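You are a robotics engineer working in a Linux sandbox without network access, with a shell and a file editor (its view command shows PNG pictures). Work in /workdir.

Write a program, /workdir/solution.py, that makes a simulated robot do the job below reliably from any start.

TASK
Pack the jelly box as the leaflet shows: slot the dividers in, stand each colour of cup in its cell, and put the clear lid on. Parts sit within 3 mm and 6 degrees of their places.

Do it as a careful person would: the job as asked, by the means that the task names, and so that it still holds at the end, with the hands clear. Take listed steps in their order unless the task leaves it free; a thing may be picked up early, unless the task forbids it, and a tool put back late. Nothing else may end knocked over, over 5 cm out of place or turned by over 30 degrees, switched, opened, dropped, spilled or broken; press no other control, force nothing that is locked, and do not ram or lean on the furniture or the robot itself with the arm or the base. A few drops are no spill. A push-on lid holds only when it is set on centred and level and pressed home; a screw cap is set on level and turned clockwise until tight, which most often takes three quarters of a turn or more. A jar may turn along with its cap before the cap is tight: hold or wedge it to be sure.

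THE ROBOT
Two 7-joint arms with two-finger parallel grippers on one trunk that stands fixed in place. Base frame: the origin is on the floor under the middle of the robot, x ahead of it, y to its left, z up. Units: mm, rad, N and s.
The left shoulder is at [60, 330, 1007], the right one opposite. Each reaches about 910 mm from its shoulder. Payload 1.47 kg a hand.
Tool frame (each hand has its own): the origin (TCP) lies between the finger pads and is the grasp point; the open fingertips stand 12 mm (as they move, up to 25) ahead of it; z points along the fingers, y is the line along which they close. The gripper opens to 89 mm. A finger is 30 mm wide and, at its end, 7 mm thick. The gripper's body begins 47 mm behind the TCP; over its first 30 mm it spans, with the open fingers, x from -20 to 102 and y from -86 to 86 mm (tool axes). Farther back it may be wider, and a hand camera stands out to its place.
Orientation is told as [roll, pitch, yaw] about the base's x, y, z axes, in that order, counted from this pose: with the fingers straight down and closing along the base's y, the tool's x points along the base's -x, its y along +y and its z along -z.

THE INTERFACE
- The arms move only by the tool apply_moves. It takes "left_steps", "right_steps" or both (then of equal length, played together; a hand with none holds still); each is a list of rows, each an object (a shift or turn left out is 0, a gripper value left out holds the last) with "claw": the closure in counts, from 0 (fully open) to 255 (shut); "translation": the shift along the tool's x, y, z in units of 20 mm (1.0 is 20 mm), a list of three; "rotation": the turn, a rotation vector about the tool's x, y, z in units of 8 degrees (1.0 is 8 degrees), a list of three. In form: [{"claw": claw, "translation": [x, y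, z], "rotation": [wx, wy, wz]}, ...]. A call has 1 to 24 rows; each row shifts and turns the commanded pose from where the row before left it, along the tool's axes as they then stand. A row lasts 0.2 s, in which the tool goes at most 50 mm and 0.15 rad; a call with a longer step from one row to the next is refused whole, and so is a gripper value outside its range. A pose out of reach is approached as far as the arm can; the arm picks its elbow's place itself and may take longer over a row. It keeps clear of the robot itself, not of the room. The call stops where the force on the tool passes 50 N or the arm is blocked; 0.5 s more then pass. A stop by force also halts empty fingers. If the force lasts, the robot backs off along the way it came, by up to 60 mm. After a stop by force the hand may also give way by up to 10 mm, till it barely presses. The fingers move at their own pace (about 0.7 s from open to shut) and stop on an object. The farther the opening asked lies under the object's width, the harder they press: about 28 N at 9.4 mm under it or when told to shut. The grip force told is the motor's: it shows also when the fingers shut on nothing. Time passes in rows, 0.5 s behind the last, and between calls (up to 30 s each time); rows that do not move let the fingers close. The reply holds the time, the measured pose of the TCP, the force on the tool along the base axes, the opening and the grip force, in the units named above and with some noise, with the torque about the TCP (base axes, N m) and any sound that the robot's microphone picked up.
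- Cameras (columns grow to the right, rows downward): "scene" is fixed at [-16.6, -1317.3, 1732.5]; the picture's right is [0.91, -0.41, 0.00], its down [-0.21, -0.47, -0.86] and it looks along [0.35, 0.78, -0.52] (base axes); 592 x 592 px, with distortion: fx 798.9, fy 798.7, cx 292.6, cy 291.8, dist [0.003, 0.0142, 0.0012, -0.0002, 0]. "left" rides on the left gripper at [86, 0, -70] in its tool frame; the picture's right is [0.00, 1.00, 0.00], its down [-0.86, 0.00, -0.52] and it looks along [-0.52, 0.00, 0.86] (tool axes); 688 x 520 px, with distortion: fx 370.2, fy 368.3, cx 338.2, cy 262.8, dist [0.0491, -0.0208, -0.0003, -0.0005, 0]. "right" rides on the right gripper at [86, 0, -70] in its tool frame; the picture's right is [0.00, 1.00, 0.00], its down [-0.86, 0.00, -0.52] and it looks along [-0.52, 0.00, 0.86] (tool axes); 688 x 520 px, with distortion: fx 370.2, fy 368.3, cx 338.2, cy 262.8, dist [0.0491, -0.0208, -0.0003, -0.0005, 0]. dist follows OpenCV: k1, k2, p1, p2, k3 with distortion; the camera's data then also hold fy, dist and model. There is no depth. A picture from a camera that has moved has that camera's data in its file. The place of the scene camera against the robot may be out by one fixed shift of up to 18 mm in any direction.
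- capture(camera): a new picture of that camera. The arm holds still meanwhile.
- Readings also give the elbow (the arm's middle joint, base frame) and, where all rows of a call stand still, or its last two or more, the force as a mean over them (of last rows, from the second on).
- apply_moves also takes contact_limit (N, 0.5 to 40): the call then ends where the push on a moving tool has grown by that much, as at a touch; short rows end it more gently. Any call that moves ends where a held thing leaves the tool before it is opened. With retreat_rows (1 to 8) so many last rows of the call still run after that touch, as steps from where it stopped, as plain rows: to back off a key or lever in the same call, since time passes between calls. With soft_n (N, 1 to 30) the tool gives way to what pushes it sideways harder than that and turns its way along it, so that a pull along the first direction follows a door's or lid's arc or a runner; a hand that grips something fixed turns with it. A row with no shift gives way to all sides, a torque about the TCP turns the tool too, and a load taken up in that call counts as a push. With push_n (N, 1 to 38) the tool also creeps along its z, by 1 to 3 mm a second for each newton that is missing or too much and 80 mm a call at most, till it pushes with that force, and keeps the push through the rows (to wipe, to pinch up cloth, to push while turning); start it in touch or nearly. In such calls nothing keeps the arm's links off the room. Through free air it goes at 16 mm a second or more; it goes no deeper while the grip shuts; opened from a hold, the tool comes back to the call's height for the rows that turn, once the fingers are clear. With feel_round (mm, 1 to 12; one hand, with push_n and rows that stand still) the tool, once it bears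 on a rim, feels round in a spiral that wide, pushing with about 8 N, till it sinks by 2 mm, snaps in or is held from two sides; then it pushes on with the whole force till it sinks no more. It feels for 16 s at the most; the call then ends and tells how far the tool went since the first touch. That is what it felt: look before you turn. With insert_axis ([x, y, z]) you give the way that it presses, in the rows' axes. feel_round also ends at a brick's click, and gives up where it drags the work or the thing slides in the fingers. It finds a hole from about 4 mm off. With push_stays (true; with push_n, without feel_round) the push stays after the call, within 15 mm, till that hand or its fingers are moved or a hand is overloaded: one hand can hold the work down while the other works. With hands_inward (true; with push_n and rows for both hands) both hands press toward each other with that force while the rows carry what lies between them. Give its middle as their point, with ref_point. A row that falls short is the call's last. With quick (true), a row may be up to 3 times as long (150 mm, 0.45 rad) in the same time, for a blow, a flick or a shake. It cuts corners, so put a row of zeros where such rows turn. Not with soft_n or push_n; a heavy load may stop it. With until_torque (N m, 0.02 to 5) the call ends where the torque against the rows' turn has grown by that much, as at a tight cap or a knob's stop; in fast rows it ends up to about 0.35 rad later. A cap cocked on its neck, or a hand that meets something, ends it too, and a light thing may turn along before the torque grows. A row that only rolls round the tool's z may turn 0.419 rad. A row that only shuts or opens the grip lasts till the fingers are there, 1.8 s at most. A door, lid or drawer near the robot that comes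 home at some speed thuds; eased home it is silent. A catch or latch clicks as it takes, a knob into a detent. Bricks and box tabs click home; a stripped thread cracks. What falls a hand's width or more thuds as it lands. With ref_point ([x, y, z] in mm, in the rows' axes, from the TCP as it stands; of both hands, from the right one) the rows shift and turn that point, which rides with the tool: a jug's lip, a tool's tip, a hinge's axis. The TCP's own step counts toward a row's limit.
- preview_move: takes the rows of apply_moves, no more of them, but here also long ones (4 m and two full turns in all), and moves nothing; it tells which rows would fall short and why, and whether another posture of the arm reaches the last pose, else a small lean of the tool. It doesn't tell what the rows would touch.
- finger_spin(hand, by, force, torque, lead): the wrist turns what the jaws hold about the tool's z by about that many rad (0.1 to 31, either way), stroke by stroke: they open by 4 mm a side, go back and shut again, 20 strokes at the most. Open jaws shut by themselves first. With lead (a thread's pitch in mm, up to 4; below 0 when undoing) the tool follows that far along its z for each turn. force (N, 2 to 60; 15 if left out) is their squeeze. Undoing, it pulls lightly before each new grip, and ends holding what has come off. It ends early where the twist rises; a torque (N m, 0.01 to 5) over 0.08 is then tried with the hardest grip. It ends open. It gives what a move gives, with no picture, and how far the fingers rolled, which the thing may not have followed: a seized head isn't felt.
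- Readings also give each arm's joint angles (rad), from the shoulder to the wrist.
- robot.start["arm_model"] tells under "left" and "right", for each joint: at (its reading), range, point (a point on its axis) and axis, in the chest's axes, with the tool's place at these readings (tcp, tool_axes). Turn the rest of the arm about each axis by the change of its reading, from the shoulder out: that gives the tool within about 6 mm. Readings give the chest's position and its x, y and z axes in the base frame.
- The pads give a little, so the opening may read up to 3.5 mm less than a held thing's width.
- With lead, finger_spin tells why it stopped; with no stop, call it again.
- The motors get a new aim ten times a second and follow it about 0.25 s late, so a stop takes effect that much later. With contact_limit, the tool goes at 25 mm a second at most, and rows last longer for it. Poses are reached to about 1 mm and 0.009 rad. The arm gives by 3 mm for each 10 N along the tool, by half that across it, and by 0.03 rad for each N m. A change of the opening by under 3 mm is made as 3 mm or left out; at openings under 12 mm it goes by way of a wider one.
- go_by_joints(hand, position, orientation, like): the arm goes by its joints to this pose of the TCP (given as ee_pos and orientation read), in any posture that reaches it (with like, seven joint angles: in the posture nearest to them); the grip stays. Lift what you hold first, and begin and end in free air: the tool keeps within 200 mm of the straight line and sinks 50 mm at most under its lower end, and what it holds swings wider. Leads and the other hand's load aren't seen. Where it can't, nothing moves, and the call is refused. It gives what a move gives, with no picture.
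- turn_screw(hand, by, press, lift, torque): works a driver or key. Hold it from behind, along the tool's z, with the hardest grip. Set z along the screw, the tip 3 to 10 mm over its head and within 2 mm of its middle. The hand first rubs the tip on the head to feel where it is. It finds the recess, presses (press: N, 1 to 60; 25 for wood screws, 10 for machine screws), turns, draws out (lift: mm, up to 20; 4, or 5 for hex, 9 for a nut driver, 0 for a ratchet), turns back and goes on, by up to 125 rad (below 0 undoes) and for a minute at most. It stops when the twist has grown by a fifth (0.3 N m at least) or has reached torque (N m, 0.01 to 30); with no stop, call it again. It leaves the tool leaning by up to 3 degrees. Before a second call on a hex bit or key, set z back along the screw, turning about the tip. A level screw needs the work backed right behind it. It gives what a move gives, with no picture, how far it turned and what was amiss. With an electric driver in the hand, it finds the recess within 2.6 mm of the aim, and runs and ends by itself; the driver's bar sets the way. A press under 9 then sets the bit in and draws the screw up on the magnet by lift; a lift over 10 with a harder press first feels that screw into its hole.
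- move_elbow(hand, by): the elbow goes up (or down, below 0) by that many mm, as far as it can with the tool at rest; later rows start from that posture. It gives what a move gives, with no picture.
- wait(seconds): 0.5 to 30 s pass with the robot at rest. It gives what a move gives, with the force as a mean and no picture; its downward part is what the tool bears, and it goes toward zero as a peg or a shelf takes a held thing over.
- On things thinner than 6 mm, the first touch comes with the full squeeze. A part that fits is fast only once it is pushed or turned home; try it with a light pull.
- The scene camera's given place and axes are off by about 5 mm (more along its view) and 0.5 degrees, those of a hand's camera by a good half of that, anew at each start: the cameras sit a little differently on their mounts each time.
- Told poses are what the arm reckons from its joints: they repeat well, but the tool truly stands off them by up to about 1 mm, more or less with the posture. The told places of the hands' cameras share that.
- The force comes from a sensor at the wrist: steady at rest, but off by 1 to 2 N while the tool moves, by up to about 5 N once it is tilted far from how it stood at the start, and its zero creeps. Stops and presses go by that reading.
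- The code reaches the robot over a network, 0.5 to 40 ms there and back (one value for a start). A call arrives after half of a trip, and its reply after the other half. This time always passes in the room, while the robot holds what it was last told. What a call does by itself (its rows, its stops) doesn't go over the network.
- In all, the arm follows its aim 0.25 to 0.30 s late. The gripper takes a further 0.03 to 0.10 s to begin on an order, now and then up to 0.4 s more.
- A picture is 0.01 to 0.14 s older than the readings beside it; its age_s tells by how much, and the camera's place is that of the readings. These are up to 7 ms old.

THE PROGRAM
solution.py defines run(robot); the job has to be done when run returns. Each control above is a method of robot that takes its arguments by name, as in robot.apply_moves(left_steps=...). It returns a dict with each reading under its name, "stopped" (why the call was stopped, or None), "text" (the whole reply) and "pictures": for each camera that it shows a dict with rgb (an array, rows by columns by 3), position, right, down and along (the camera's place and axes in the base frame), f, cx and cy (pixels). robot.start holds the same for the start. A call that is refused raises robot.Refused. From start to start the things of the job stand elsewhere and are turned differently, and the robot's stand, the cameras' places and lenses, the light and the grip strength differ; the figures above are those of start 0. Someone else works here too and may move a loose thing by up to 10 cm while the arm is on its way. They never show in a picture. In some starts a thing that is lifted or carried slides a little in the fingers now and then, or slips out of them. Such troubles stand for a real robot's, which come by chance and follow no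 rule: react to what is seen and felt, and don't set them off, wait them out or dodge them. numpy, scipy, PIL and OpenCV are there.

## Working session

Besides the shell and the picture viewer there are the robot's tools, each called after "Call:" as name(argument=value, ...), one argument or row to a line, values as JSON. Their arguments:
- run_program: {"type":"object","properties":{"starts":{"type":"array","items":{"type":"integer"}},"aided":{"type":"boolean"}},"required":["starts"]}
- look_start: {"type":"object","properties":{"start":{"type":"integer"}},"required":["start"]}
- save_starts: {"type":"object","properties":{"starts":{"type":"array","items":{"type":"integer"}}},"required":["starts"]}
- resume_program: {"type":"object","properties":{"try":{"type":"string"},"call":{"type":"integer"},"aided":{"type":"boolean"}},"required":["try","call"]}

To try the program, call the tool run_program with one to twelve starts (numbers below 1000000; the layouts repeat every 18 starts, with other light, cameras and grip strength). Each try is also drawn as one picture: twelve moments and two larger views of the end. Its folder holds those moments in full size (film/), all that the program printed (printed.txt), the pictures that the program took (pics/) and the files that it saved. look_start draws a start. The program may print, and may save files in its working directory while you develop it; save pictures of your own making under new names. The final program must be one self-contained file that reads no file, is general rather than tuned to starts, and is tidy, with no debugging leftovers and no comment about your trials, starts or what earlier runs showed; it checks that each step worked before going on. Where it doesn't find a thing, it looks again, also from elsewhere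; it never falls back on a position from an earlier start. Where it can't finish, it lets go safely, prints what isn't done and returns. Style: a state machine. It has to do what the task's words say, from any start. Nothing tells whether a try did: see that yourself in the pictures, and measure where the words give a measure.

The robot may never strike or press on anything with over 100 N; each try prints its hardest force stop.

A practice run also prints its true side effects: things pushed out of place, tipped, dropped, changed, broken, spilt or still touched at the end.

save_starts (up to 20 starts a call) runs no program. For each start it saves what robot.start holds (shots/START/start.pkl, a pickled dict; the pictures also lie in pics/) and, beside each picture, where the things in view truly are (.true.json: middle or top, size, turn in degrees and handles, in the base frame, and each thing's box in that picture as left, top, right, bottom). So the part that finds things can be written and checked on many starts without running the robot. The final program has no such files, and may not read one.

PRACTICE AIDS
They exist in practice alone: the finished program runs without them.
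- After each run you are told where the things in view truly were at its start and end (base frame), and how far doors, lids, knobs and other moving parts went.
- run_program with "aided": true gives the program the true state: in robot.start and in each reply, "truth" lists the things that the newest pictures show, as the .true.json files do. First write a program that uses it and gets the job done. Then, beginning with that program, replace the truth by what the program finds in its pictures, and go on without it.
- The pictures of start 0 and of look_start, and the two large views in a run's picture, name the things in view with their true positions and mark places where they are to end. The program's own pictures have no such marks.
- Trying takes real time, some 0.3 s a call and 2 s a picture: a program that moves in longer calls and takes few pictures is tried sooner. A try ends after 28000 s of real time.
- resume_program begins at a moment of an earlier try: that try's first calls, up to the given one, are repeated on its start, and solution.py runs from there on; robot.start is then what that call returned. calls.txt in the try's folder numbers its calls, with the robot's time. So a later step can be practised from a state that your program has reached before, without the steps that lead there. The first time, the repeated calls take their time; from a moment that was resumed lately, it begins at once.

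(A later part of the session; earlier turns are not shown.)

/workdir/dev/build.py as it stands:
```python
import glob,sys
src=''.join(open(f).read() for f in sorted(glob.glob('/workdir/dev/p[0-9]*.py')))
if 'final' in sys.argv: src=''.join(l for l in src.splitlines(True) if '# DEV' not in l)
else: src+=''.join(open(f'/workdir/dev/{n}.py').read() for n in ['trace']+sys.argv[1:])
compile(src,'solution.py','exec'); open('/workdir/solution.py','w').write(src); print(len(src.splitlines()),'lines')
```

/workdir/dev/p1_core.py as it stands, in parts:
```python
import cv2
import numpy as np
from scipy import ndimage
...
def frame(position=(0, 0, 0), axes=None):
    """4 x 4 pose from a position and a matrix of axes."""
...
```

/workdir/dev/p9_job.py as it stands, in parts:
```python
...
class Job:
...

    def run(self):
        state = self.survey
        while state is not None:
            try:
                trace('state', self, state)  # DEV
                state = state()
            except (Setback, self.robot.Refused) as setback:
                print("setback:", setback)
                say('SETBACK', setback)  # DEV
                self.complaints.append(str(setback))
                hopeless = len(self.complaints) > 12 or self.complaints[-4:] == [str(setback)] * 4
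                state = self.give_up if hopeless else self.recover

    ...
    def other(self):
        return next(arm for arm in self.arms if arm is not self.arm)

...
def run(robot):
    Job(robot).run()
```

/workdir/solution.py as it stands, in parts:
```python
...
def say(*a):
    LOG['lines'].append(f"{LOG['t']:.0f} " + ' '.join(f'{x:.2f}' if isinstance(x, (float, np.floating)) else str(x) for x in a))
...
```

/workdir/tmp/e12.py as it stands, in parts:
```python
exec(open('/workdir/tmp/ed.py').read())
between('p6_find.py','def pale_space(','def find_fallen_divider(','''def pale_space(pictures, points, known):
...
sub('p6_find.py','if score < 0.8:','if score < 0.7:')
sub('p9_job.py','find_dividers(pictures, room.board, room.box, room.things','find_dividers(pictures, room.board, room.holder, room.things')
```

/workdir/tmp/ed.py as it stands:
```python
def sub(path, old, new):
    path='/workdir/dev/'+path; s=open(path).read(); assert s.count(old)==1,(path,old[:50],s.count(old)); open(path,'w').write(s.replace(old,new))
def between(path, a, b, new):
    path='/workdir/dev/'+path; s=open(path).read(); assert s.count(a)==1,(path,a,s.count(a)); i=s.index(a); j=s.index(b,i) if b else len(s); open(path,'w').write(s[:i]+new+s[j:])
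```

```bash
cd /workdir; cat dev/p2_picture.py dev/p3_fit.py dev/p4_stereo.py | head -340
```

```text
# ---------------------------------------------------------------- pictures

class Camera:
    """What is known of a hand's camera: its pose on the hand and the gains that undo its colour cast."""

    def __init__(self, mount):
        self.mount, self.gains = mount, np.ones(3, np.float32)


class Picture:
    """One picture of a hand's camera, with the hand's pose and opening at that moment."""

    def __init__(self, data, camera, tool, opening):
        self.rgb = np.asarray(data["rgb"])[..., :3]
        self.focal = np.array([data["f"], data.get("fy", data["f"])], float)
        self.centre = np.array([data["cx"], data["cy"]], float)
        self.dist = np.array(data.get("dist", np.zeros(5)), float)
        self.size = np.array(self.rgb.shape[1::-1])
        self.camera, self.tool, self.opening = camera, tool, opening
        self.smooth = cv2.GaussianBlur(self.rgb.astype(np.float32), (0, 0), 0.7)
        self.fingers = self.mask(placed(tool, finger_blocks(opening, 5.0)))

    @staticmethod
    def told_pose(data):
        axes = np.array([data["right"], data["down"], data["along"]], float).T
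        return frame(data["position"], Rotation.from_matrix(axes).as_matrix())

    @property
    def eye(self):
        return self.tool @ self.camera.mount

    def project(self, points, eye=None):
        """Pixels of points; those behind or far beside the camera land off the picture."""
        local = carry(inverse(self.eye if eye is None else eye), points)
        depth = np.maximum(local[..., 2], 1e-3)
        x, y = np.clip(local[..., 0] / depth, -1.5, 1.5), np.clip(local[..., 1] / depth, -1.5, 1.5)
        k1, k2, p1, p2, k3 = self.dist
        r = x * x + y * y
        gain = 1 + r * (k1 + r * (k2 + r * k3))
        u = x * gain + 2 * p1 * x * y + p2 * (r + 2 * x * x)
        v = y * gain + p1 * (r + 2 * y * y) + 2 * p2 * x * y
        pixels = np.stack([u, v], -1) * self.focal + self.centre
        pixels[local[..., 2] < 5] = -1e4
        return pixels

    def matrix(self):
        return np.array([[self.focal[0], 0, self.centre[0]], [0, self.focal[1], self.centre[1]], [0, 0, 1]])

    def within(self, pixels, border=2):
        return np.all((pixels >= border) & (pixels <= self.size - 1 - border), axis=-1)

    def shows(self, pixels):
        """Which pixels lie in the picture and beside the fingers."""
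        columns, rows = np.clip(pixels, 0, self.size - 1).astype(int).T
        return self.within(pixels) & (self.fingers[rows, columns] == 0)

    def colours(self, pixels):
        """Balanced colours at pixels (an array of any shape that ends in 2)."""
        spots = np.asarray(pixels, np.float32).reshape(-1, 2)
        padded = np.zeros((len(spots) // 512 * 512 + 512, 2), np.float32)
        padded[:len(spots)] = spots
        values = cv2.remap(self.smooth, padded.reshape(-1, 512, 2), None, cv2.INTER_LINEAR,
                           borderMode=cv2.BORDER_REPLICATE)
        return values.reshape(-1, 3)[:len(spots)].reshape(pixels.shape[:-1] + (3,)) * self.camera.gains

    def mask(self, blocks):
        """The pixels that some blocks take up."""
        mask = np.zeros(self.rgb.shape[:2], np.uint8)
        for middle, half in blocks:
            cv2.fillConvexPoly(mask, cv2.convexHull(self.project(carry(middle, CORNERS * half)).astype(np.int32)), 1)
        return mask


# ---------------------------------------------------------------- colours

BOARD_TINT = np.array([1.17, 1.0, 0.79])
# hue and its spread in degrees, and the saturations between which the likeness rises from 0 to 1
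HUES = {"red": (-3, 12, 0.2, 0.45), "orange": (27, 9, 0.45, 0.65), "green": (122, 35, 0.1, 0.3),
        "purple": (277, 22, 0.1, 0.3), "blue": (222, 20, 0.15, 0.4), "yellow": (46, 7, 0.4, 0.55),
        "brown": (33, 14, 0.12, 0.22)}


def ramp(values, zero, one):
    return np.clip((values - zero) / (one - zero), 0, 1)


def likeness(colours, name):
    """How much colours are like a named one, from 0 to 1."""
    red, green, blue = np.moveaxis(colours, -1, 0)
    across, along = (green - blue) * 0.866, red - (green + blue) / 2
    saturation = np.hypot(across, along) / (colours.max(-1) + 10)
    hue, spread, pale, full = HUES[name]
    off = np.abs(wrap(np.degrees(np.arctan2(across, along)) - hue, 360))
    return ramp(off, 1.7 * spread, spread) * ramp(saturation, pale, full)


def blueness(colours):
    """It stays the same in light and shade."""
    return np.clip(np.log((colours[..., 2] + 12) / (colours[..., 0] + 12)), -0.4, 0.5)


def whiteness(colours):
    return np.log(colours.min(-1) + 12)


def white_lines(image):
    """Where an image of whiteness has thin bright lines, from 0 to 1."""
    return ramp(cv2.morphologyEx(image, cv2.MORPH_TOPHAT, np.ones((7, 7))), 0.05, 0.3)


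def pallor(colours):
    """How much colours are like the dividers' warm white, in light or shade, from 0 to 1."""
    return ramp((colours.min(-1) + 12) / (colours.max(-1) + 12), 0.7, 0.82) * ramp(blueness(colours), 0.03, -0.05)


# ---------------------------------------------------------------- fitting outlines to pictures

def block(x, y, z, pose=None):
    """A solid block from its three spans: (pose of its middle, half sizes)."""
    spans = np.array([x, y, z], float)
    return (np.eye(4) if pose is None else pose) @ frame(spans.mean(1)), np.abs(spans[:, 1] - spans[:, 0]) / 2


def placed(pose, blocks):
    return [(pose @ middle, half) for middle, half in blocks]


def behind(blocks, eye, points, through=False):
    """Which points are hidden from the eye by a block (through: or have one behind them)."""
    hit = np.zeros(len(points), bool)
    for middle, half in blocks:
        back = inverse(middle)
        start = carry(back, eye)
        way = carry(back, points) - start
        way[np.abs(way) < 1e-9] = 1e-9
        one, two = (-half - start) / way, (half - start) / way
        enter, leave = np.minimum(one, two).max(1), np.maximum(one, two).min(1)
        hit |= (enter < leave) & (leave > 0) & (through | (enter < 0.995))
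    return hit


def block_outline(blocks, eye, spacing=4.0):
    """Points, tangents and outward directions along the common silhouette of some blocks."""
    points, tangents, outward = [], [], []
    for middle, half in blocks:
        local = carry(inverse(middle), eye)
        for along in range(3):
            i, j = (along + 1) % 3, (along + 2) % 3
            count = max(2, int(2 * half[along] / spacing))
            for si, sj in ((1, 1), (1, -1), (-1, 1), (-1, -1)):
                if (si * local[i] > half[i]) == (sj * local[j] > half[j]):
                    continue
                edge, out = np.zeros((count, 3)), np.zeros(3)
                edge[:, along] = ((np.arange(count) + 0.5) / count * 2 - 1) * half[along]
                edge[:, i], edge[:, j], out[i], out[j] = si * half[i], sj * half[j], si, sj
                points.append(carry(middle, edge))
                tangents.append(np.tile(middle[:3, along], (count, 1)))
                outward.append(np.tile(middle[:3, :3] @ out, (count, 1)))
    points, tangents, outward = np.vstack(points), np.vstack(tangents), np.vstack(outward)
    aside = np.cross(points - eye, tangents)
    aside *= (np.sign(np.sum(aside * outward, 1)) / (np.linalg.norm(aside, axis=1) + 1e-9))[:, None]
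    free = ~behind(blocks, eye, points + 0.1 * aside, True) & ~behind(blocks, eye, points + 1.5 * aside, True)
    return points[free], tangents[free], aside[free]


def outline_in(picture, thing, pose, hiding, border):
    """The parts of a thing's outline that a picture shows: cue, points (own frame), pixels and their normals."""
    eye = picture.eye[:3, 3]
    covers = list(hiding) + placed(picture.tool, finger_blocks(picture.opening, border))
    for cue, (points, tangents, outward) in thing.outlines(carry(inverse(pose), eye)):
        pixels, ahead, outside = [picture.project(carry(pose, points + 0.2 * way)) for way in (0, tangents, outward)]
        normals = (ahead - pixels)[:, ::-1] * [1, -1]
        normals *= (np.sign(np.sum(normals * (outside - pixels), 1)) / (np.linalg.norm(normals, axis=1) + 1e-9))[:, None]
        seen = picture.within(pixels, 5) & ~behind(covers, eye, carry(pose, points))
        if seen.any():
            yield cue, points[seen], pixels[seen], normals[seen]


def best_shift(pictures, thing, pose, shifts, width, hiding=()):
    """Tries shifts of a pose. Gives the one with the most contrast along the outline, and that from 0 to 1."""
    total, count = np.zeros(len(shifts)), 0
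    for picture in pictures:
        for cue, points, _, normals in outline_in(picture, thing, pose, hiding, 2.0):
            pixels = picture.project(carry(pose, points) + shifts[:, None])
            contrast = cue(picture.colours(pixels - width * normals)) - cue(picture.colours(pixels + width * normals))
            total += np.clip(contrast / 0.25, -0.5, 1).sum(1)
            count += len(points)
    return shifted(pose, shifts[total.argmax()]), total.max() / max(count, 30)


def grid(reach, step, heights=(0,)):
    steps = np.arange(-int(reach / step), int(reach / step) + 1) * step
    return np.stack(np.meshgrid(steps, steps, heights), -1).reshape(-1, 3).astype(float)


def find_edges(picture, pixels, normals, cue, reach):
    """Looks along each normal for the fall of the cue. Gives the edges' pixels, and which were found."""
    def profile(offsets):
        return picture.colours(pixels[:, None] + normals[:, None] * offsets[..., None])

    steps = np.arange(-reach - 1.5, reach + 1.6, 0.5)
    values = cue(profile(np.tile(steps, (len(pixels), 1))))
    fall = values[:, :-6] - values[:, 6:]
    best = (fall * (1 - 0.4 * (steps[3:-3] / reach) ** 2)).argmax(1)
    found = fall[np.arange(len(best)), best] > 0.1
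    offset = steps[3:-3][best]
    for _ in range(2):
        colours = profile(offset[:, None] + np.linspace(-2, 2, 9))
        step = colours[:, 0] - colours[:, -1]
        share = np.einsum("nkc,nc->nk", colours - colours[:, -1:], step) / (np.sum(step * step, 1)[:, None] + 1e-6)
        offset = offset + np.clip((share.sum(1) - 4.5) / 2, -1, 1)
    return pixels + normals * offset[:, None], found


class Fit:
    """A fitted pose; for each picture, how many outline points are in view and how many lie on an edge."""

    def __init__(self, pose, seen, hits):
        self.pose, self.seen, self.hits = pose, np.array(seen), np.array(hits)
        self.share = self.hits.sum() / max(self.seen.sum(), 20)


def match_edges(picture, thing, pose, reach, hiding):
    """Outline points of a thing with the edges found for them, and how many were looked for."""
    matches, count = [(np.zeros((0, 3)), np.zeros((0, 2)), np.zeros((0, 2)))], 0
    for cue, points, pixels, normals in outline_in(picture, thing, pose, hiding, 1.0 + reach / 4):
        edges, found = find_edges(picture, pixels, normals, cue, reach)
        matches.append((points[found], edges[found], normals[found]))
        count += len(points)
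    return [np.vstack(part) for part in zip(*matches)], count


def fit_outline(pictures, thing, pose, slack, reaches, hiding=(), mount_slack=np.zeros(6), starts=None):
    """Moves a pose till the thing's outline lies on the pictures' edges.

    slack: how far each of the six freedoms may plausibly be off (mm, degrees; 0 holds it).
    reaches: how far to look for the edges in each round (pixels).
    mount_slack: the slack of the camera's mount, which is corrected along with the pose.
    starts: for each picture, the pose near which the first round looks for the edges.
    A last freedom takes up how much wider or narrower than they are things look."""
    slack = np.r_[slack, mount_slack, 0.5].astype(float)
    slack[[3, 4, 5, 9, 10, 11]] *= np.pi / 180
    free, state = np.flatnonzero(slack), np.zeros(13)
    mounts = [picture.camera.mount for picture in pictures]

    def misses(values):
        now, tweak = pose @ twist(values), twist(values[6:])
        return [np.sum((picture.project(carry(now, points), picture.tool @ mount @ tweak) - pixels) * normals, 1)
                + values[12] for picture, mount, (points, pixels, normals) in zip(pictures, mounts, matches)]

    for reach in reaches:
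        near, starts = starts or [pose @ twist(state)] * len(pictures), None
        matches, counts = zip(*[match_edges(picture, thing, at, reach, hiding) for picture, at in zip(pictures, near)])
        miss = np.concatenate(misses(state))
        if len(miss) < 8:
            break
        slopes = np.stack([np.concatenate(misses(state + 1e-3 * slack * (np.arange(13) == k))) - miss for k in free], 1) * 1e3
        change = np.zeros(len(free))
        for scale in np.geomspace(reach / 2, max(reach / 8, 0.4), 6):
            weights = 1 / (1 + ((miss + slopes @ change) / scale) ** 2) ** 2 / (3 * scale) ** 2
            normal = slopes.T @ (slopes * weights[:, None]) + np.eye(len(free))
            change = -np.linalg.solve(normal, slopes.T @ (weights * miss) + state[free] / slack[free])
        state[free] += change * slack[free]
        for picture, mount in zip(pictures, mounts):
            picture.camera.mount = mount @ twist(state[6:])
    result = Fit(pose @ twist(state), counts, [np.sum(np.abs(miss) < 1.3) for miss in misses(state)])
    result.state = state; result.matches = matches; result.miss = misses(state)  # DEV
    return result


# ---------------------------------------------------------------- the hand's shape

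def tip_reach(opening):
    """How far the fingertips stand ahead of the TCP: they swing forward as they close."""
    return np.sqrt(55.0 ** 2 - (opening / 2 - 9.0) ** 2) - 30.0


def finger_blocks(opening, grow=0.0):
    tip, inner = tip_reach(opening), opening / 2
    blocks = []
    for side in (-1, 1):
        blocks.append(block((-15 - grow, 15 + grow), (side * (inner - grow), side * (inner + 7 + grow)),
                            (tip - 40, tip + grow)))
        blocks.append(block((-11 - grow, 11 + grow), (side * (inner - grow), side * (inner + 14 + grow)),
                            (tip - 52, tip - 7 + grow)))
        blocks.append(block((-19 - grow, 19 + grow), (side * min(inner, 10), side * (max(inner, 25) + 30 + grow)),
                            (-70, tip - 44 + grow)))
    return blocks


# ---------------------------------------------------------------- heights from pairs of pictures

class DepthMap:
    """Depth from two pictures taken a step apart along the picture's rows."""

    def __init__(self, first, second):
        self.picture = first
        step = inverse(second.eye) @ first.eye
        size = tuple(int(n) for n in first.size)
        turn_a, turn_b, lens_a, lens_b, _, _, _ = cv2.stereoRectify(
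            first.matrix(), first.dist, second.matrix(), second.dist, size,
            step[:3, :3].copy(), step[:3, 3].copy(), alpha=0)
        images, fingers = [], []
        for picture, axes, lens in ((first, turn_a, lens_a), (second, turn_b, lens_b)):
            u, v = cv2.initUndistortRectifyMap(picture.matrix(), picture.dist, axes, lens, size, cv2.CV_32FC1)
            images.append(cv2.copyMakeBorder(cv2.remap(picture.rgb, u, v, cv2.INTER_LINEAR), 0, 0, 112, 0, 0))
            fingers.append(cv2.remap(picture.fingers, u, v, cv2.INTER_NEAREST) > 0)
        matcher = cv2.StereoSGBM_create(0, 112, 5, 600, 2400, 1, 31, 12, 150, 1, cv2.STEREO_SGBM_MODE_HH)
        shift = matcher.compute(*images)[:, 112:] / 16.0
        rows, columns = np.indices(shift.shape)
        other = np.round(columns - shift).astype(int)
        valid = (shift > 5) & (other > 2) & ~fingers[0] & ~fingers[1][rows, np.clip(other, 0, size[0] - 1)]
        self.focal, self.centre = lens_a[0, 0], lens_a[:2, 2]
        self.depth = np.where(valid, abs(lens_b[0, 3]) / np.maximum(shift, 1), np.nan)
        self.unturn = frame(axes=turn_a.T)

    def points(self):
        rows, columns = np.nonzero(np.isfinite(self.depth))
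        depth = self.depth[rows, columns]
        local = np.c_[(np.c_[columns, rows] - self.centre) / self.focal * depth[:, None], depth]
        return carry(self.picture.eye @ self.unturn, local[::2])

    def lead(self, points):
        """How far each point stands in front of what this map sees there (nan where it sees nothing)."""
        local = carry(inverse(self.picture.eye @ self.unturn), points)
        pixels = np.round(local[:, :2] / np.maximum(local[:, 2:], 1) * self.focal + self.centre).astype(int)
        inside = self.picture.within(pixels, 0)
        lead = np.full(len(points), np.nan)
        lead[inside] = self.depth[pixels[inside, 1], pixels[inside, 0]] - local[inside, 2]
        return lead


def table_level(points):
    """The commonest height among points within the arms' reach."""
    heights = points[(points[:, 2] > 400) & (points[:, 0] < 1000), 2]
    counts, edges = np.histogram(heights, np.arange(400, 1100, 2))
    return edges[ndimage.gaussian_filter1d(counts.astype(float), 3).argmax()] + 1
```

```bash
cd /workdir && cat > tmp/e.py <<'E'
exec(open('/workdir/tmp/ed.py').read())
sub('p1_core.py','import cv2\n','''"""Packs the jelly box as the leaflet shows: the long divider, the short ones, two rows of cups, the lid.

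The hands' cameras survey the table and are calibrated on the box. Then each part is measured from near by, carried,
aligned over its place, lowered by feel and looked at again. After a setback the table is surveyed afresh.
The state machine is the class Job at the end. Units: mm, rad and N; poses are 4 x 4 matrices in the base frame.
"""

import cv2
''')
sub('p2_picture.py','''        "purple": (277, 22, 0.1, 0.3), "blue": (222, 20, 0.15, 0.4), "yellow": (46, 7, 0.4, 0.55),
        "brown": (33, 14, 0.12, 0.22)}''','''        "purple": (277, 22, 0.1, 0.3), "brown": (33, 14, 0.12, 0.22)}''')
sub('p9_job.py','''    def run(self):
        state = self.survey
''','''    def run(self):
        """A refused call, or a reckoning that comes out empty or singular, is a setback like any other."""
        state = self.survey
''')
sub('p9_job.py','''            except (Setback, self.robot.Refused) as setback:
                print("setback:", setback)
                say('SETBACK', setback)  # DEV
''','''            except (Setback, self.robot.Refused, ArithmeticError, LookupError, ValueError) as setback:
                print("setback:", setback)
                say('SETBACK', setback, '' if isinstance(setback, Setback) else traceback.format_exc())  # DEV
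''')
E
python3 tmp/e.py; grep -n '"blue"\|"yellow"' dev/p*.py; python3 dev/build.py final; python3 -m pyflakes solution.py 2>&1 | head; grep -n "say(\|trace(\|DEV" solution.py; awk 'length>130' solution.py | cut -c1-200
cat > tmp/unused.py <<'E'
import ast,re
s=open('/workdir/solution.py').read(); t=ast.parse(s)
names={n.name for n in ast.walk(t) if isinstance(n,(ast.FunctionDef,ast.ClassDef))}|{n.id for n in ast.walk(t) if isinstance(n,ast.Name) and isinstance(n.ctx,ast.Store)}|{n.attr for n in ast.walk(t) if isinstance(n,ast.Attribute) and isinstance(n.ctx,ast.Store)}|{n.arg for n in ast.walk(t) if isinstance(n,ast.arg)}
used={n.id for n in ast.walk(t) if isinstance(n,ast.Name) and isinstance(n.ctx,ast.Load)}|{n.attr for n in ast.walk(t) if isinstance(n,ast.Attribute) and isinstance(n.ctx,ast.Load)}
print('unused:',sorted(names-used))
import builtins
print('undefined:',sorted({n.id for n in ast.walk(t) if isinstance(n,ast.Name) and isinstance(n.ctx,ast.Load)}-names-set(dir(builtins))-{'cv2','np','ndimage','Rotation','setback'}))
for f in ast.walk(t):
    if isinstance(f,ast.FunctionDef):
        st={n.id for n in ast.walk(f) if isinstance(n,ast.Name) and isinstance(n.ctx,ast.Store)}; ld={n.id for n in ast.walk(f) if isinstance(n,ast.Name) and isinstance(n.ctx,ast.Load)}
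        if st-ld-{'_'}: print(f.name,st-ld-{'_'})
E
python3 tmp/unused.py
```

```text
2137 lines
python3.13: No module named pyflakes
            fits.append(fit_outline(pictures, self, max(found, key=lambda pair: pair[1])[0], (4, 3, 2, 0, 1, 2), (6, 4, 3), hiding))
                                     (104, 20, 35, 70), (120, 14, 33, 80), (135, 14, 33, 90), (148, 12, 32, 110), (135, 8, 31, 115)):
                    grips.append(Grip(cost + extra, UP * z, 0, sign * lean, depth, aside, width, width + 10, width - 5, width + 9))
            inside, on, outside = [whiteness(picture.colours(picture.project(carry(top, ring.at(share) @ axes.T + slides[:, None]))))
unused: ['_']
undefined: []
```

```bash
cd /workdir && wc -l solution.py && python3 -c "import ast;ast.parse(open('solution.py').read())" && ls runs | tail -5 && cat dev/endcheck.py
```

```text
2137 solution.py
017_start15
017_start16
017_start17
017_start4
017_start5
"""endcheck.py RUN (aided logs) or endcheck.py < pasted 'truly, at the end' lines"""
import sys,re,glob,pickle,numpy as np
def check(tag,T):
    b=[t for t in T if 'base' in t[0]][0]; a=np.radians(b[2]); R=np.array([[np.cos(a),np.sin(a)],[-np.sin(a),np.cos(a)]])
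    C=['purple','green','orange','red']; worst={}; n=0
    for name,c,yaw in T:
        p=R@(np.array(c[:2])-b[1][:2]); k=name.split()[0]
        if 'cup' in name: i=C.index(k); S=[((i-1.5)*50.5,25.25),((1.5-i)*50.5,-25.25)]; z=796; dy=0; kind='cup'
        elif name=='long divider': S=[(0,0)]; z=788; dy=yaw-b[2]; kind='div'
        elif name=='short divider': S=[(x,0) for x in(-50.5,0,50.5)]; z=788; dy=yaw-b[2]-90; kind='div'
        elif 'lid' in name: S=[(0,0)]; z=812; dy=yaw-b[2]; kind='lid'
        else: continue
        n+=1; e=min(np.hypot(*(p-s)) for s in S); e=np.hypot(e,c[2]-z); d=abs((dy+90)%180-90)
        worst[kind]=np.maximum(worst.get(kind,(0,0)),(e,d))
    print(tag,n,'parts',{k:f'{v[0]:.1f}mm/{v[1]:.0f}deg' for k,v in worst.items()},'OK' if all(v[0]<=3 and v[1]<=6 for v in worst.values()) else 'BAD')
if len(sys.argv)>1:
    for d in sorted(glob.glob(f'/workdir/runs/{sys.argv[1]}_*')):
        G=pickle.load(open(d+'/log.pkl','rb')); T=max([p['truth'] for p in G['pics'][-2:]],key=len)
        check(d.split('/')[-1],[(t['name'],t['centre'],t['yaw']) for t in T])
else:
    for l in sys.stdin:
        T=[(n.strip(),[float(x) for x in c.split(',')],float(y)) for n,c,y in re.findall(r'([a-z ]+) middle \[([^]]*)\], turned (-?[\d.]+)',l)]
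        if T: check(l.split()[0],T)
```

```bash
cd /workdir && sed -n 1,520p solution.py
```

```text
"""Packs the jelly box as the leaflet shows: the long divider, the short ones, two rows of cups, the lid.

The hands' cameras survey the table and are calibrated on the box. Then each part is measured from near by, carried,
aligned over its place, lowered by feel and looked at again. After a setback the table is surveyed afresh.
The state machine is the class Job at the end. Units: mm, rad and N; poses are 4 x 4 matrices in the base frame.
"""

import cv2
import numpy as np
from scipy import ndimage
from scipy.spatial.transform import Rotation

UP = np.array([0.0, 0.0, 1.0])
TOOL_DOWN = np.diag([-1.0, 1.0, -1.0])
CORNERS = np.array(np.meshgrid([-1, 1], [-1, 1], [-1, 1])).reshape(3, -1).T


class Setback(Exception):
    """A step went wrong in a way that calls for a fresh look at the table."""


# ---------------------------------------------------------------- rigid poses

def turn(vector):
    """Rotation matrix of a rotation vector."""
    return Rotation.from_rotvec(np.array(vector, float)).as_matrix()


def turn_vector(matrix):
    return Rotation.from_matrix(matrix).as_rotvec()


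def frame(position=(0, 0, 0), axes=None):
    """4 x 4 pose from a position and a matrix of axes."""
    pose = np.eye(4)
    pose[:3, 3] = position
    if axes is not None:
        pose[:3, :3] = axes
    return pose


def flat(x, y, z, yaw=0.0):
    """Pose of a thing that stands level."""
    return frame((x, y, z), turn(UP * yaw))


def inverse(pose):
    return frame(-pose[:3, :3].T @ pose[:3, 3], pose[:3, :3].T)


def carry(pose, points):
    """Points of a pose's own frame, in the outer frame."""
    return np.asarray(points, float) @ pose[:3, :3].T + pose[:3, 3]


def shifted(pose, by):
    return frame(pose[:3, 3] + by, pose[:3, :3])


def raised(poses, height):
    """Tool poses moved up along their finger pads: the way by which the fingers come and go."""
    across, poses = poses[..., :3, 1], poses.copy()
    way = UP - across * across[..., 2:]
    poses[..., :3, 3] += height * way / np.linalg.norm(way, axis=-1, keepdims=True)
    return poses


def twist(six):
    """Pose from a shift and a rotation vector."""
    return frame(six[:3], turn(six[3:6]))


def yaw_of(pose):
    return np.arctan2(pose[1, 0], pose[0, 0])


def wrap(angle, period=2 * np.pi):
    return (angle + period / 2) % period - period / 2


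def gap_between(a, b):
    """Distance (mm) and angle (rad) between two poses."""
    return np.linalg.norm(a[:3, 3] - b[:3, 3]), np.linalg.norm(turn_vector(a[:3, :3].T @ b[:3, :3]))


def pointing(yaw, lean=0.0):
    """Tool axes: fingers down, turned by yaw, leaning so that the camera's side rises (lean > 0)."""
    return turn(UP * yaw) @ turn([0, lean, 0]) @ TOOL_DOWN


# ---------------------------------------------------------------- the arm's joints

class Linkage:
    """Forward and inverse kinematics of one arm, for many postures at once."""

    def __init__(self, model, chest):
        self.zero = np.array(model["at"])
        self.low, self.high = np.array(model["range"]).T
        self.points = carry(chest, model["point"])
        self.axes = np.array(model["axis"]) @ chest[:3, :3].T
        self.axes /= np.linalg.norm(self.axes, axis=1, keepdims=True)
        self.tool = chest @ frame(model["tcp"], Rotation.from_matrix(np.array(model["tool_axes"]).T).as_matrix())
        self.cross = np.array([np.cross(np.eye(3), axis) for axis in self.axes])
        self.shoulder = self.points[0]

    def forward(self, joints):
        """Tool poses, and each joint's point and axis."""
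        joints = np.atleast_2d(joints)
        count = len(joints)
        axes, origin = np.tile(np.eye(3), (count, 1, 1)), np.zeros((count, 3))
        points, lines = np.zeros((count, 7, 3)), np.zeros((count, 7, 3))
        for j in range(7):
            points[:, j] = axes @ self.points[j] + origin
            lines[:, j] = axes @ self.axes[j]
            angle = (joints[:, j] - self.zero[j])[:, None, None]
            k = self.cross[j]
            axes = axes @ (np.eye(3) + np.sin(angle) * k + (1 - np.cos(angle)) * (k @ k))
            origin = points[:, j] - axes @ self.points[j]
        poses = np.tile(np.eye(4), (count, 1, 1))
        poses[:, :3, :3] = axes @ self.tool[:3, :3]
        poses[:, :3, 3] = axes @ self.tool[:3, 3] + origin
        return poses, points, lines

    def solve(self, poses, seeds=None, margin=0.15):
        """Elbow-up postures for tool poses, and whether each reaches its pose."""
        poses = np.array(poses).reshape(-1, 4, 4)
        joints = self._seeds(poses) if seeds is None else np.array(np.broadcast_to(seeds, (len(poses), 7)))
        low, high = self.low + margin, self.high - margin
        low[3] = 0.55
        for step in range(30):
            error, jacobian = self._error(joints, poses)
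            pull = np.zeros_like(joints)
            if seeds is None and step < 20:
                pull[:, 2] = -0.3 * joints[:, 2]
            for _ in range(2):
                rest = error - np.einsum("nij,nj->ni", jacobian, pull)
                normal = jacobian @ jacobian.transpose(0, 2, 1) + 25.0 * np.eye(6)
                change = pull + np.einsum("nij,ni->nj", jacobian, np.linalg.solve(normal, rest[..., None])[..., 0])
                pinned = ((joints <= low) & (change < 0)) | ((joints >= high) & (change > 0))
                if not pinned.any():
                    break
                jacobian = jacobian * ~pinned[:, None, :]
            change /= np.maximum(1.0, np.abs(change).max(1, keepdims=True) / 0.4)
            joints = np.clip(joints + change, low, high)
        return joints, np.linalg.norm(self._error(joints, poses)[0], axis=1) < 1.0

    def _error(self, joints, poses):
        now, points, lines = self.forward(joints)
        spin = turn_vector(poses[:, :3, :3] @ now[:, :3, :3].transpose(0, 2, 1))
        error = np.hstack([poses[:, :3, 3] - now[:, :3, 3], 200.0 * spin])
        jacobian = np.concatenate([np.cross(lines, now[:, None, :3, 3] - points), 200.0 * lines], axis=2)
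        return error, jacobian.transpose(0, 2, 1)

    def _seeds(self, poses):
        wrist = poses[:, :3, 3] - 247.0 * poses[:, :3, 2] - self.shoulder
        joints = np.tile([0.0, 0.2, 0.0, 1.7, 0.0, 1.25, 0.0], (len(poses), 1))
        joints[:, 0] = self.axes[0, 2] * np.arctan2(wrist[:, 1], wrist[:, 0])
        now, _, lines = self.forward(joints)
        have, want = now[:, :3, 1], poses[:, :3, 1]
        joints[:, 6] = np.arctan2(np.sum(np.cross(have, want) * lines[:, 6], 1), np.sum(have * want, 1))
        return joints


# ---------------------------------------------------------------- pictures

class Camera:
    """What is known of a hand's camera: its pose on the hand and the gains that undo its colour cast."""

    def __init__(self, mount):
        self.mount, self.gains = mount, np.ones(3, np.float32)


class Picture:
    """One picture of a hand's camera, with the hand's pose and opening at that moment."""

    def __init__(self, data, camera, tool, opening):
        self.rgb = np.asarray(data["rgb"])[..., :3]
        self.focal = np.array([data["f"], data.get("fy", data["f"])], float)
        self.centre = np.array([data["cx"], data["cy"]], float)
        self.dist = np.array(data.get("dist", np.zeros(5)), float)
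        self.size = np.array(self.rgb.shape[1::-1])
        self.camera, self.tool, self.opening = camera, tool, opening
        self.smooth = cv2.GaussianBlur(self.rgb.astype(np.float32), (0, 0), 0.7)
        self.fingers = self.mask(placed(tool, finger_blocks(opening, 5.0)))

    @staticmethod
    def told_pose(data):
        axes = np.array([data["right"], data["down"], data["along"]], float).T
        return frame(data["position"], Rotation.from_matrix(axes).as_matrix())

    @property
    def eye(self):
        return self.tool @ self.camera.mount

    def project(self, points, eye=None):
        """Pixels of points; those behind or far beside the camera land off the picture."""
        local = carry(inverse(self.eye if eye is None else eye), points)
        depth = np.maximum(local[..., 2], 1e-3)
        x, y = np.clip(local[..., 0] / depth, -1.5, 1.5), np.clip(local[..., 1] / depth, -1.5, 1.5)
        k1, k2, p1, p2, k3 = self.dist
        r = x * x + y * y
        gain = 1 + r * (k1 + r * (k2 + r * k3))
        u = x * gain + 2 * p1 * x * y + p2 * (r + 2 * x * x)
        v = y * gain + p1 * (r + 2 * y * y) + 2 * p2 * x * y
        pixels = np.stack([u, v], -1) * self.focal + self.centre
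        pixels[local[..., 2] < 5] = -1e4
        return pixels

    def matrix(self):
        return np.array([[self.focal[0], 0, self.centre[0]], [0, self.focal[1], self.centre[1]], [0, 0, 1]])

    def within(self, pixels, border=2):
        return np.all((pixels >= border) & (pixels <= self.size - 1 - border), axis=-1)

    def shows(self, pixels):
        """Which pixels lie in the picture and beside the fingers."""
        columns, rows = np.clip(pixels, 0, self.size - 1).astype(int).T
        return self.within(pixels) & (self.fingers[rows, columns] == 0)

    def colours(self, pixels):
        """Balanced colours at pixels (an array of any shape that ends in 2)."""
        spots = np.asarray(pixels, np.float32).reshape(-1, 2)
        padded = np.zeros((len(spots) // 512 * 512 + 512, 2), np.float32)
        padded[:len(spots)] = spots
        values = cv2.remap(self.smooth, padded.reshape(-1, 512, 2), None, cv2.INTER_LINEAR,
                           borderMode=cv2.BORDER_REPLICATE)
        return values.reshape(-1, 3)[:len(spots)].reshape(pixels.shape[:-1] + (3,)) * self.camera.gains

    def mask(self, blocks):
        """The pixels that some blocks take up."""
        mask = np.zeros(self.rgb.shape[:2], np.uint8)
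        for middle, half in blocks:
            cv2.fillConvexPoly(mask, cv2.convexHull(self.project(carry(middle, CORNERS * half)).astype(np.int32)), 1)
        return mask


# ---------------------------------------------------------------- colours

BOARD_TINT = np.array([1.17, 1.0, 0.79])
# hue and its spread in degrees, and the saturations between which the likeness rises from 0 to 1
HUES = {"red": (-3, 12, 0.2, 0.45), "orange": (27, 9, 0.45, 0.65), "green": (122, 35, 0.1, 0.3),
        "purple": (277, 22, 0.1, 0.3), "brown": (33, 14, 0.12, 0.22)}


def ramp(values, zero, one):
    return np.clip((values - zero) / (one - zero), 0, 1)


def likeness(colours, name):
    """How much colours are like a named one, from 0 to 1."""
    red, green, blue = np.moveaxis(colours, -1, 0)
    across, along = (green - blue) * 0.866, red - (green + blue) / 2
    saturation = np.hypot(across, along) / (colours.max(-1) + 10)
    hue, spread, pale, full = HUES[name]
    off = np.abs(wrap(np.degrees(np.arctan2(across, along)) - hue, 360))
    return ramp(off, 1.7 * spread, spread) * ramp(saturation, pale, full)


def blueness(colours):
    """It stays the same in light and shade."""
    return np.clip(np.log((colours[..., 2] + 12) / (colours[..., 0] + 12)), -0.4, 0.5)


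def whiteness(colours):
    return np.log(colours.min(-1) + 12)


def white_lines(image):
    """Where an image of whiteness has thin bright lines, from 0 to 1."""
    return ramp(cv2.morphologyEx(image, cv2.MORPH_TOPHAT, np.ones((7, 7))), 0.05, 0.3)


def pallor(colours):
    """How much colours are like the dividers' warm white, in light or shade, from 0 to 1."""
    return ramp((colours.min(-1) + 12) / (colours.max(-1) + 12), 0.7, 0.82) * ramp(blueness(colours), 0.03, -0.05)


# ---------------------------------------------------------------- fitting outlines to pictures

def block(x, y, z, pose=None):
    """A solid block from its three spans: (pose of its middle, half sizes)."""
    spans = np.array([x, y, z], float)
    return (np.eye(4) if pose is None else pose) @ frame(spans.mean(1)), np.abs(spans[:, 1] - spans[:, 0]) / 2


def placed(pose, blocks):
    return [(pose @ middle, half) for middle, half in blocks]


def behind(blocks, eye, points, through=False):
    """Which points are hidden from the eye by a block (through: or have one behind them)."""
    hit = np.zeros(len(points), bool)
    for middle, half in blocks:
        back = inverse(middle)
        start = carry(back, eye)
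        way = carry(back, points) - start
        way[np.abs(way) < 1e-9] = 1e-9
        one, two = (-half - start) / way, (half - start) / way
        enter, leave = np.minimum(one, two).max(1), np.maximum(one, two).min(1)
        hit |= (enter < leave) & (leave > 0) & (through | (enter < 0.995))
    return hit


def block_outline(blocks, eye, spacing=4.0):
    """Points, tangents and outward directions along the common silhouette of some blocks."""
    points, tangents, outward = [], [], []
    for middle, half in blocks:
        local = carry(inverse(middle), eye)
        for along in range(3):
            i, j = (along + 1) % 3, (along + 2) % 3
            count = max(2, int(2 * half[along] / spacing))
            for si, sj in ((1, 1), (1, -1), (-1, 1), (-1, -1)):
                if (si * local[i] > half[i]) == (sj * local[j] > half[j]):
                    continue
                edge, out = np.zeros((count, 3)), np.zeros(3)
                edge[:, along] = ((np.arange(count) + 0.5) / count * 2 - 1) * half[along]
                edge[:, i], edge[:, j], out[i], out[j] = si * half[i], sj * half[j], si, sj
                points.append(carry(middle, edge))
                tangents.append(np.tile(middle[:3, along], (count, 1)))
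                outward.append(np.tile(middle[:3, :3] @ out, (count, 1)))
    points, tangents, outward = np.vstack(points), np.vstack(tangents), np.vstack(outward)
    aside = np.cross(points - eye, tangents)
    aside *= (np.sign(np.sum(aside * outward, 1)) / (np.linalg.norm(aside, axis=1) + 1e-9))[:, None]
    free = ~behind(blocks, eye, points + 0.1 * aside, True) & ~behind(blocks, eye, points + 1.5 * aside, True)
    return points[free], tangents[free], aside[free]


def outline_in(picture, thing, pose, hiding, border):
    """The parts of a thing's outline that a picture shows: cue, points (own frame), pixels and their normals."""
    eye = picture.eye[:3, 3]
    covers = list(hiding) + placed(picture.tool, finger_blocks(picture.opening, border))
    for cue, (points, tangents, outward) in thing.outlines(carry(inverse(pose), eye)):
        pixels, ahead, outside = [picture.project(carry(pose, points + 0.2 * way)) for way in (0, tangents, outward)]
        normals = (ahead - pixels)[:, ::-1] * [1, -1]
        normals *= (np.sign(np.sum(normals * (outside - pixels), 1)) / (np.linalg.norm(normals, axis=1) + 1e-9))[:, None]
        seen = picture.within(pixels, 5) & ~behind(covers, eye, carry(pose, points))
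        if seen.any():
            yield cue, points[seen], pixels[seen], normals[seen]


def best_shift(pictures, thing, pose, shifts, width, hiding=()):
    """Tries shifts of a pose. Gives the one with the most contrast along the outline, and that from 0 to 1."""
    total, count = np.zeros(len(shifts)), 0
    for picture in pictures:
        for cue, points, _, normals in outline_in(picture, thing, pose, hiding, 2.0):
            pixels = picture.project(carry(pose, points) + shifts[:, None])
            contrast = cue(picture.colours(pixels - width * normals)) - cue(picture.colours(pixels + width * normals))
            total += np.clip(contrast / 0.25, -0.5, 1).sum(1)
            count += len(points)
    return shifted(pose, shifts[total.argmax()]), total.max() / max(count, 30)


def grid(reach, step, heights=(0,)):
    steps = np.arange(-int(reach / step), int(reach / step) + 1) * step
    return np.stack(np.meshgrid(steps, steps, heights), -1).reshape(-1, 3).astype(float)


def find_edges(picture, pixels, normals, cue, reach):
    """Looks along each normal for the fall of the cue. Gives the edges' pixels, and which were found."""
    def profile(offsets):
        return picture.colours(pixels[:, None] + normals[:, None] * offsets[..., None])

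    steps = np.arange(-reach - 1.5, reach + 1.6, 0.5)
    values = cue(profile(np.tile(steps, (len(pixels), 1))))
    fall = values[:, :-6] - values[:, 6:]
    best = (fall * (1 - 0.4 * (steps[3:-3] / reach) ** 2)).argmax(1)
    found = fall[np.arange(len(best)), best] > 0.1
    offset = steps[3:-3][best]
    for _ in range(2):
        colours = profile(offset[:, None] + np.linspace(-2, 2, 9))
        step = colours[:, 0] - colours[:, -1]
        share = np.einsum("nkc,nc->nk", colours - colours[:, -1:], step) / (np.sum(step * step, 1)[:, None] + 1e-6)
        offset = offset + np.clip((share.sum(1) - 4.5) / 2, -1, 1)
    return pixels + normals * offset[:, None], found


class Fit:
    """A fitted pose; for each picture, how many outline points are in view and how many lie on an edge."""

    def __init__(self, pose, seen, hits):
        self.pose, self.seen, self.hits = pose, np.array(seen), np.array(hits)
        self.share = self.hits.sum() / max(self.seen.sum(), 20)


def match_edges(picture, thing, pose, reach, hiding):
    """Outline points of a thing with the edges found for them, and how many were looked for."""
    matches, count = [(np.zeros((0, 3)), np.zeros((0, 2)), np.zeros((0, 2)))], 0
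    for cue, points, pixels, normals in outline_in(picture, thing, pose, hiding, 1.0 + reach / 4):
        edges, found = find_edges(picture, pixels, normals, cue, reach)
        matches.append((points[found], edges[found], normals[found]))
        count += len(points)
    return [np.vstack(part) for part in zip(*matches)], count


def fit_outline(pictures, thing, pose, slack, reaches, hiding=(), mount_slack=np.zeros(6), starts=None):
    """Moves a pose till the thing's outline lies on the pictures' edges.

    slack: how far each of the six freedoms may plausibly be off (mm, degrees; 0 holds it).
    reaches: how far to look for the edges in each round (pixels).
    mount_slack: the slack of the camera's mount, which is corrected along with the pose.
    starts: for each picture, the pose near which the first round looks for the edges.
    A last freedom takes up how much wider or narrower than they are things look."""
    slack = np.r_[slack, mount_slack, 0.5].astype(float)
    slack[[3, 4, 5, 9, 10, 11]] *= np.pi / 180
    free, state = np.flatnonzero(slack), np.zeros(13)
    mounts = [picture.camera.mount for picture in pictures]

    def misses(values):
        now, tweak = pose @ twist(values), twist(values[6:])
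        return [np.sum((picture.project(carry(now, points), picture.tool @ mount @ tweak) - pixels) * normals, 1)
                + values[12] for picture, mount, (points, pixels, normals) in zip(pictures, mounts, matches)]

    for reach in reaches:
        near, starts = starts or [pose @ twist(state)] * len(pictures), None
        matches, counts = zip(*[match_edges(picture, thing, at, reach, hiding) for picture, at in zip(pictures, near)])
        miss = np.concatenate(misses(state))
        if len(miss) < 8:
            break
        slopes = np.stack([np.concatenate(misses(state + 1e-3 * slack * (np.arange(13) == k))) - miss for k in free], 1) * 1e3
        change = np.zeros(len(free))
        for scale in np.geomspace(reach / 2, max(reach / 8, 0.4), 6):
            weights = 1 / (1 + ((miss + slopes @ change) / scale) ** 2) ** 2 / (3 * scale) ** 2
            normal = slopes.T @ (slopes * weights[:, None]) + np.eye(len(free))
            change = -np.linalg.solve(normal, slopes.T @ (weights * miss) + state[free] / slack[free])
        state[free] += change * slack[free]
        for picture, mount in zip(pictures, mounts):
            picture.camera.mount = mount @ twist(state[6:])
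    result = Fit(pose @ twist(state), counts, [np.sum(np.abs(miss) < 1.3) for miss in misses(state)])
    return result


# ---------------------------------------------------------------- the hand's shape

def tip_reach(opening):
    """How far the fingertips stand ahead of the TCP: they swing forward as they close."""
    return np.sqrt(55.0 ** 2 - (opening / 2 - 9.0) ** 2) - 30.0


def finger_blocks(opening, grow=0.0):
    tip, inner = tip_reach(opening), opening / 2
    blocks = []
    for side in (-1, 1):
        blocks.append(block((-15 - grow, 15 + grow), (side * (inner - grow), side * (inner + 7 + grow)),
                            (tip - 40, tip + grow)))
        blocks.append(block((-11 - grow, 11 + grow), (side * (inner - grow), side * (inner + 14 + grow)),
                            (tip - 52, tip - 7 + grow)))
        blocks.append(block((-19 - grow, 19 + grow), (side * min(inner, 10), side * (max(inner, 25) + 30 + grow)),
                            (-70, tip - 44 + grow)))
    return blocks


# ---------------------------------------------------------------- heights from pairs of pictures

class DepthMap:
    """Depth from two pictures taken a step apart along the picture's rows."""

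    def __init__(self, first, second):
        self.picture = first
        step = inverse(second.eye) @ first.eye
        size = tuple(int(n) for n in first.size)
        turn_a, turn_b, lens_a, lens_b, _, _, _ = cv2.stereoRectify(
            first.matrix(), first.dist, second.matrix(), second.dist, size,
            step[:3, :3].copy(), step[:3, 3].copy(), alpha=0)
        images, fingers = [], []
        for picture, axes, lens in ((first, turn_a, lens_a), (second, turn_b, lens_b)):
            u, v = cv2.initUndistortRectifyMap(picture.matrix(), picture.dist, axes, lens, size, cv2.CV_32FC1)
            images.append(cv2.copyMakeBorder(cv2.remap(picture.rgb, u, v, cv2.INTER_LINEAR), 0, 0, 112, 0, 0))
            fingers.append(cv2.remap(picture.fingers, u, v, cv2.INTER_NEAREST) > 0)
        matcher = cv2.StereoSGBM_create(0, 112, 5, 600, 2400, 1, 31, 12, 150, 1, cv2.STEREO_SGBM_MODE_HH)
        shift = matcher.compute(*images)[:, 112:] / 16.0
        rows, columns = np.indices(shift.shape)
        other = np.round(columns - shift).astype(int)
        valid = (shift > 5) & (other > 2) & ~fingers[0] & ~fingers[1][rows, np.clip(other, 0, size[0] - 1)]
        self.focal, self.centre = lens_a[0, 0], lens_a[:2, 2]
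        self.depth = np.where(valid, abs(lens_b[0, 3]) / np.maximum(shift, 1), np.nan)
        self.unturn = frame(axes=turn_a.T)

    def points(self):
        rows, columns = np.nonzero(np.isfinite(self.depth))
        depth = self.depth[rows, columns]
        local = np.c_[(np.c_[columns, rows] - self.centre) / self.focal * depth[:, None], depth]
        return carry(self.picture.eye @ self.unturn, local[::2])

    def lead(self, points):
        """How far each point stands in front of what this map sees there (nan where it sees nothing)."""
        local = carry(inverse(self.picture.eye @ self.unturn), points)
        pixels = np.round(local[:, :2] / np.maximum(local[:, 2:], 1) * self.focal + self.centre).astype(int)
        inside = self.picture.within(pixels, 0)
        lead = np.full(len(points), np.nan)
        lead[inside] = self.depth[pixels[inside, 1], pixels[inside, 0]] - local[inside, 2]
        return lead


def table_level(points):
    """The commonest height among points within the arms' reach."""
    heights = points[(points[:, 2] > 400) & (points[:, 0] < 1000), 2]
    counts, edges = np.histogram(heights, np.arange(400, 1100, 2))
    return edges[ndimage.gaussian_filter1d(counts.astype(float), 3).argmax()] + 1


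def agreed_points(maps):
    """The points of all depth maps that another map confirms and that few see through."""
    kept = []
    for one in maps:
        points = one.points()
        leads = np.array([other.lead(points) for other in maps if other is not one])
        confirmed, refuted = (np.abs(leads) < 10).sum(0), (leads > 25).sum(0)
        kept.append(points[confirmed > refuted])
    return np.vstack(kept)


# ---------------------------------------------------------------- the things of the job

FLOOR = 4.0
PITCH = 50.5
COLOURS = ("purple", "green", "orange", "red")
LEAFLET_ROWS = (COLOURS, COLOURS[::-1])
ROUND = np.array([[np.cos(a), np.sin(a), 0] for a in np.radians(np.arange(0, 360, 7.5))])
```

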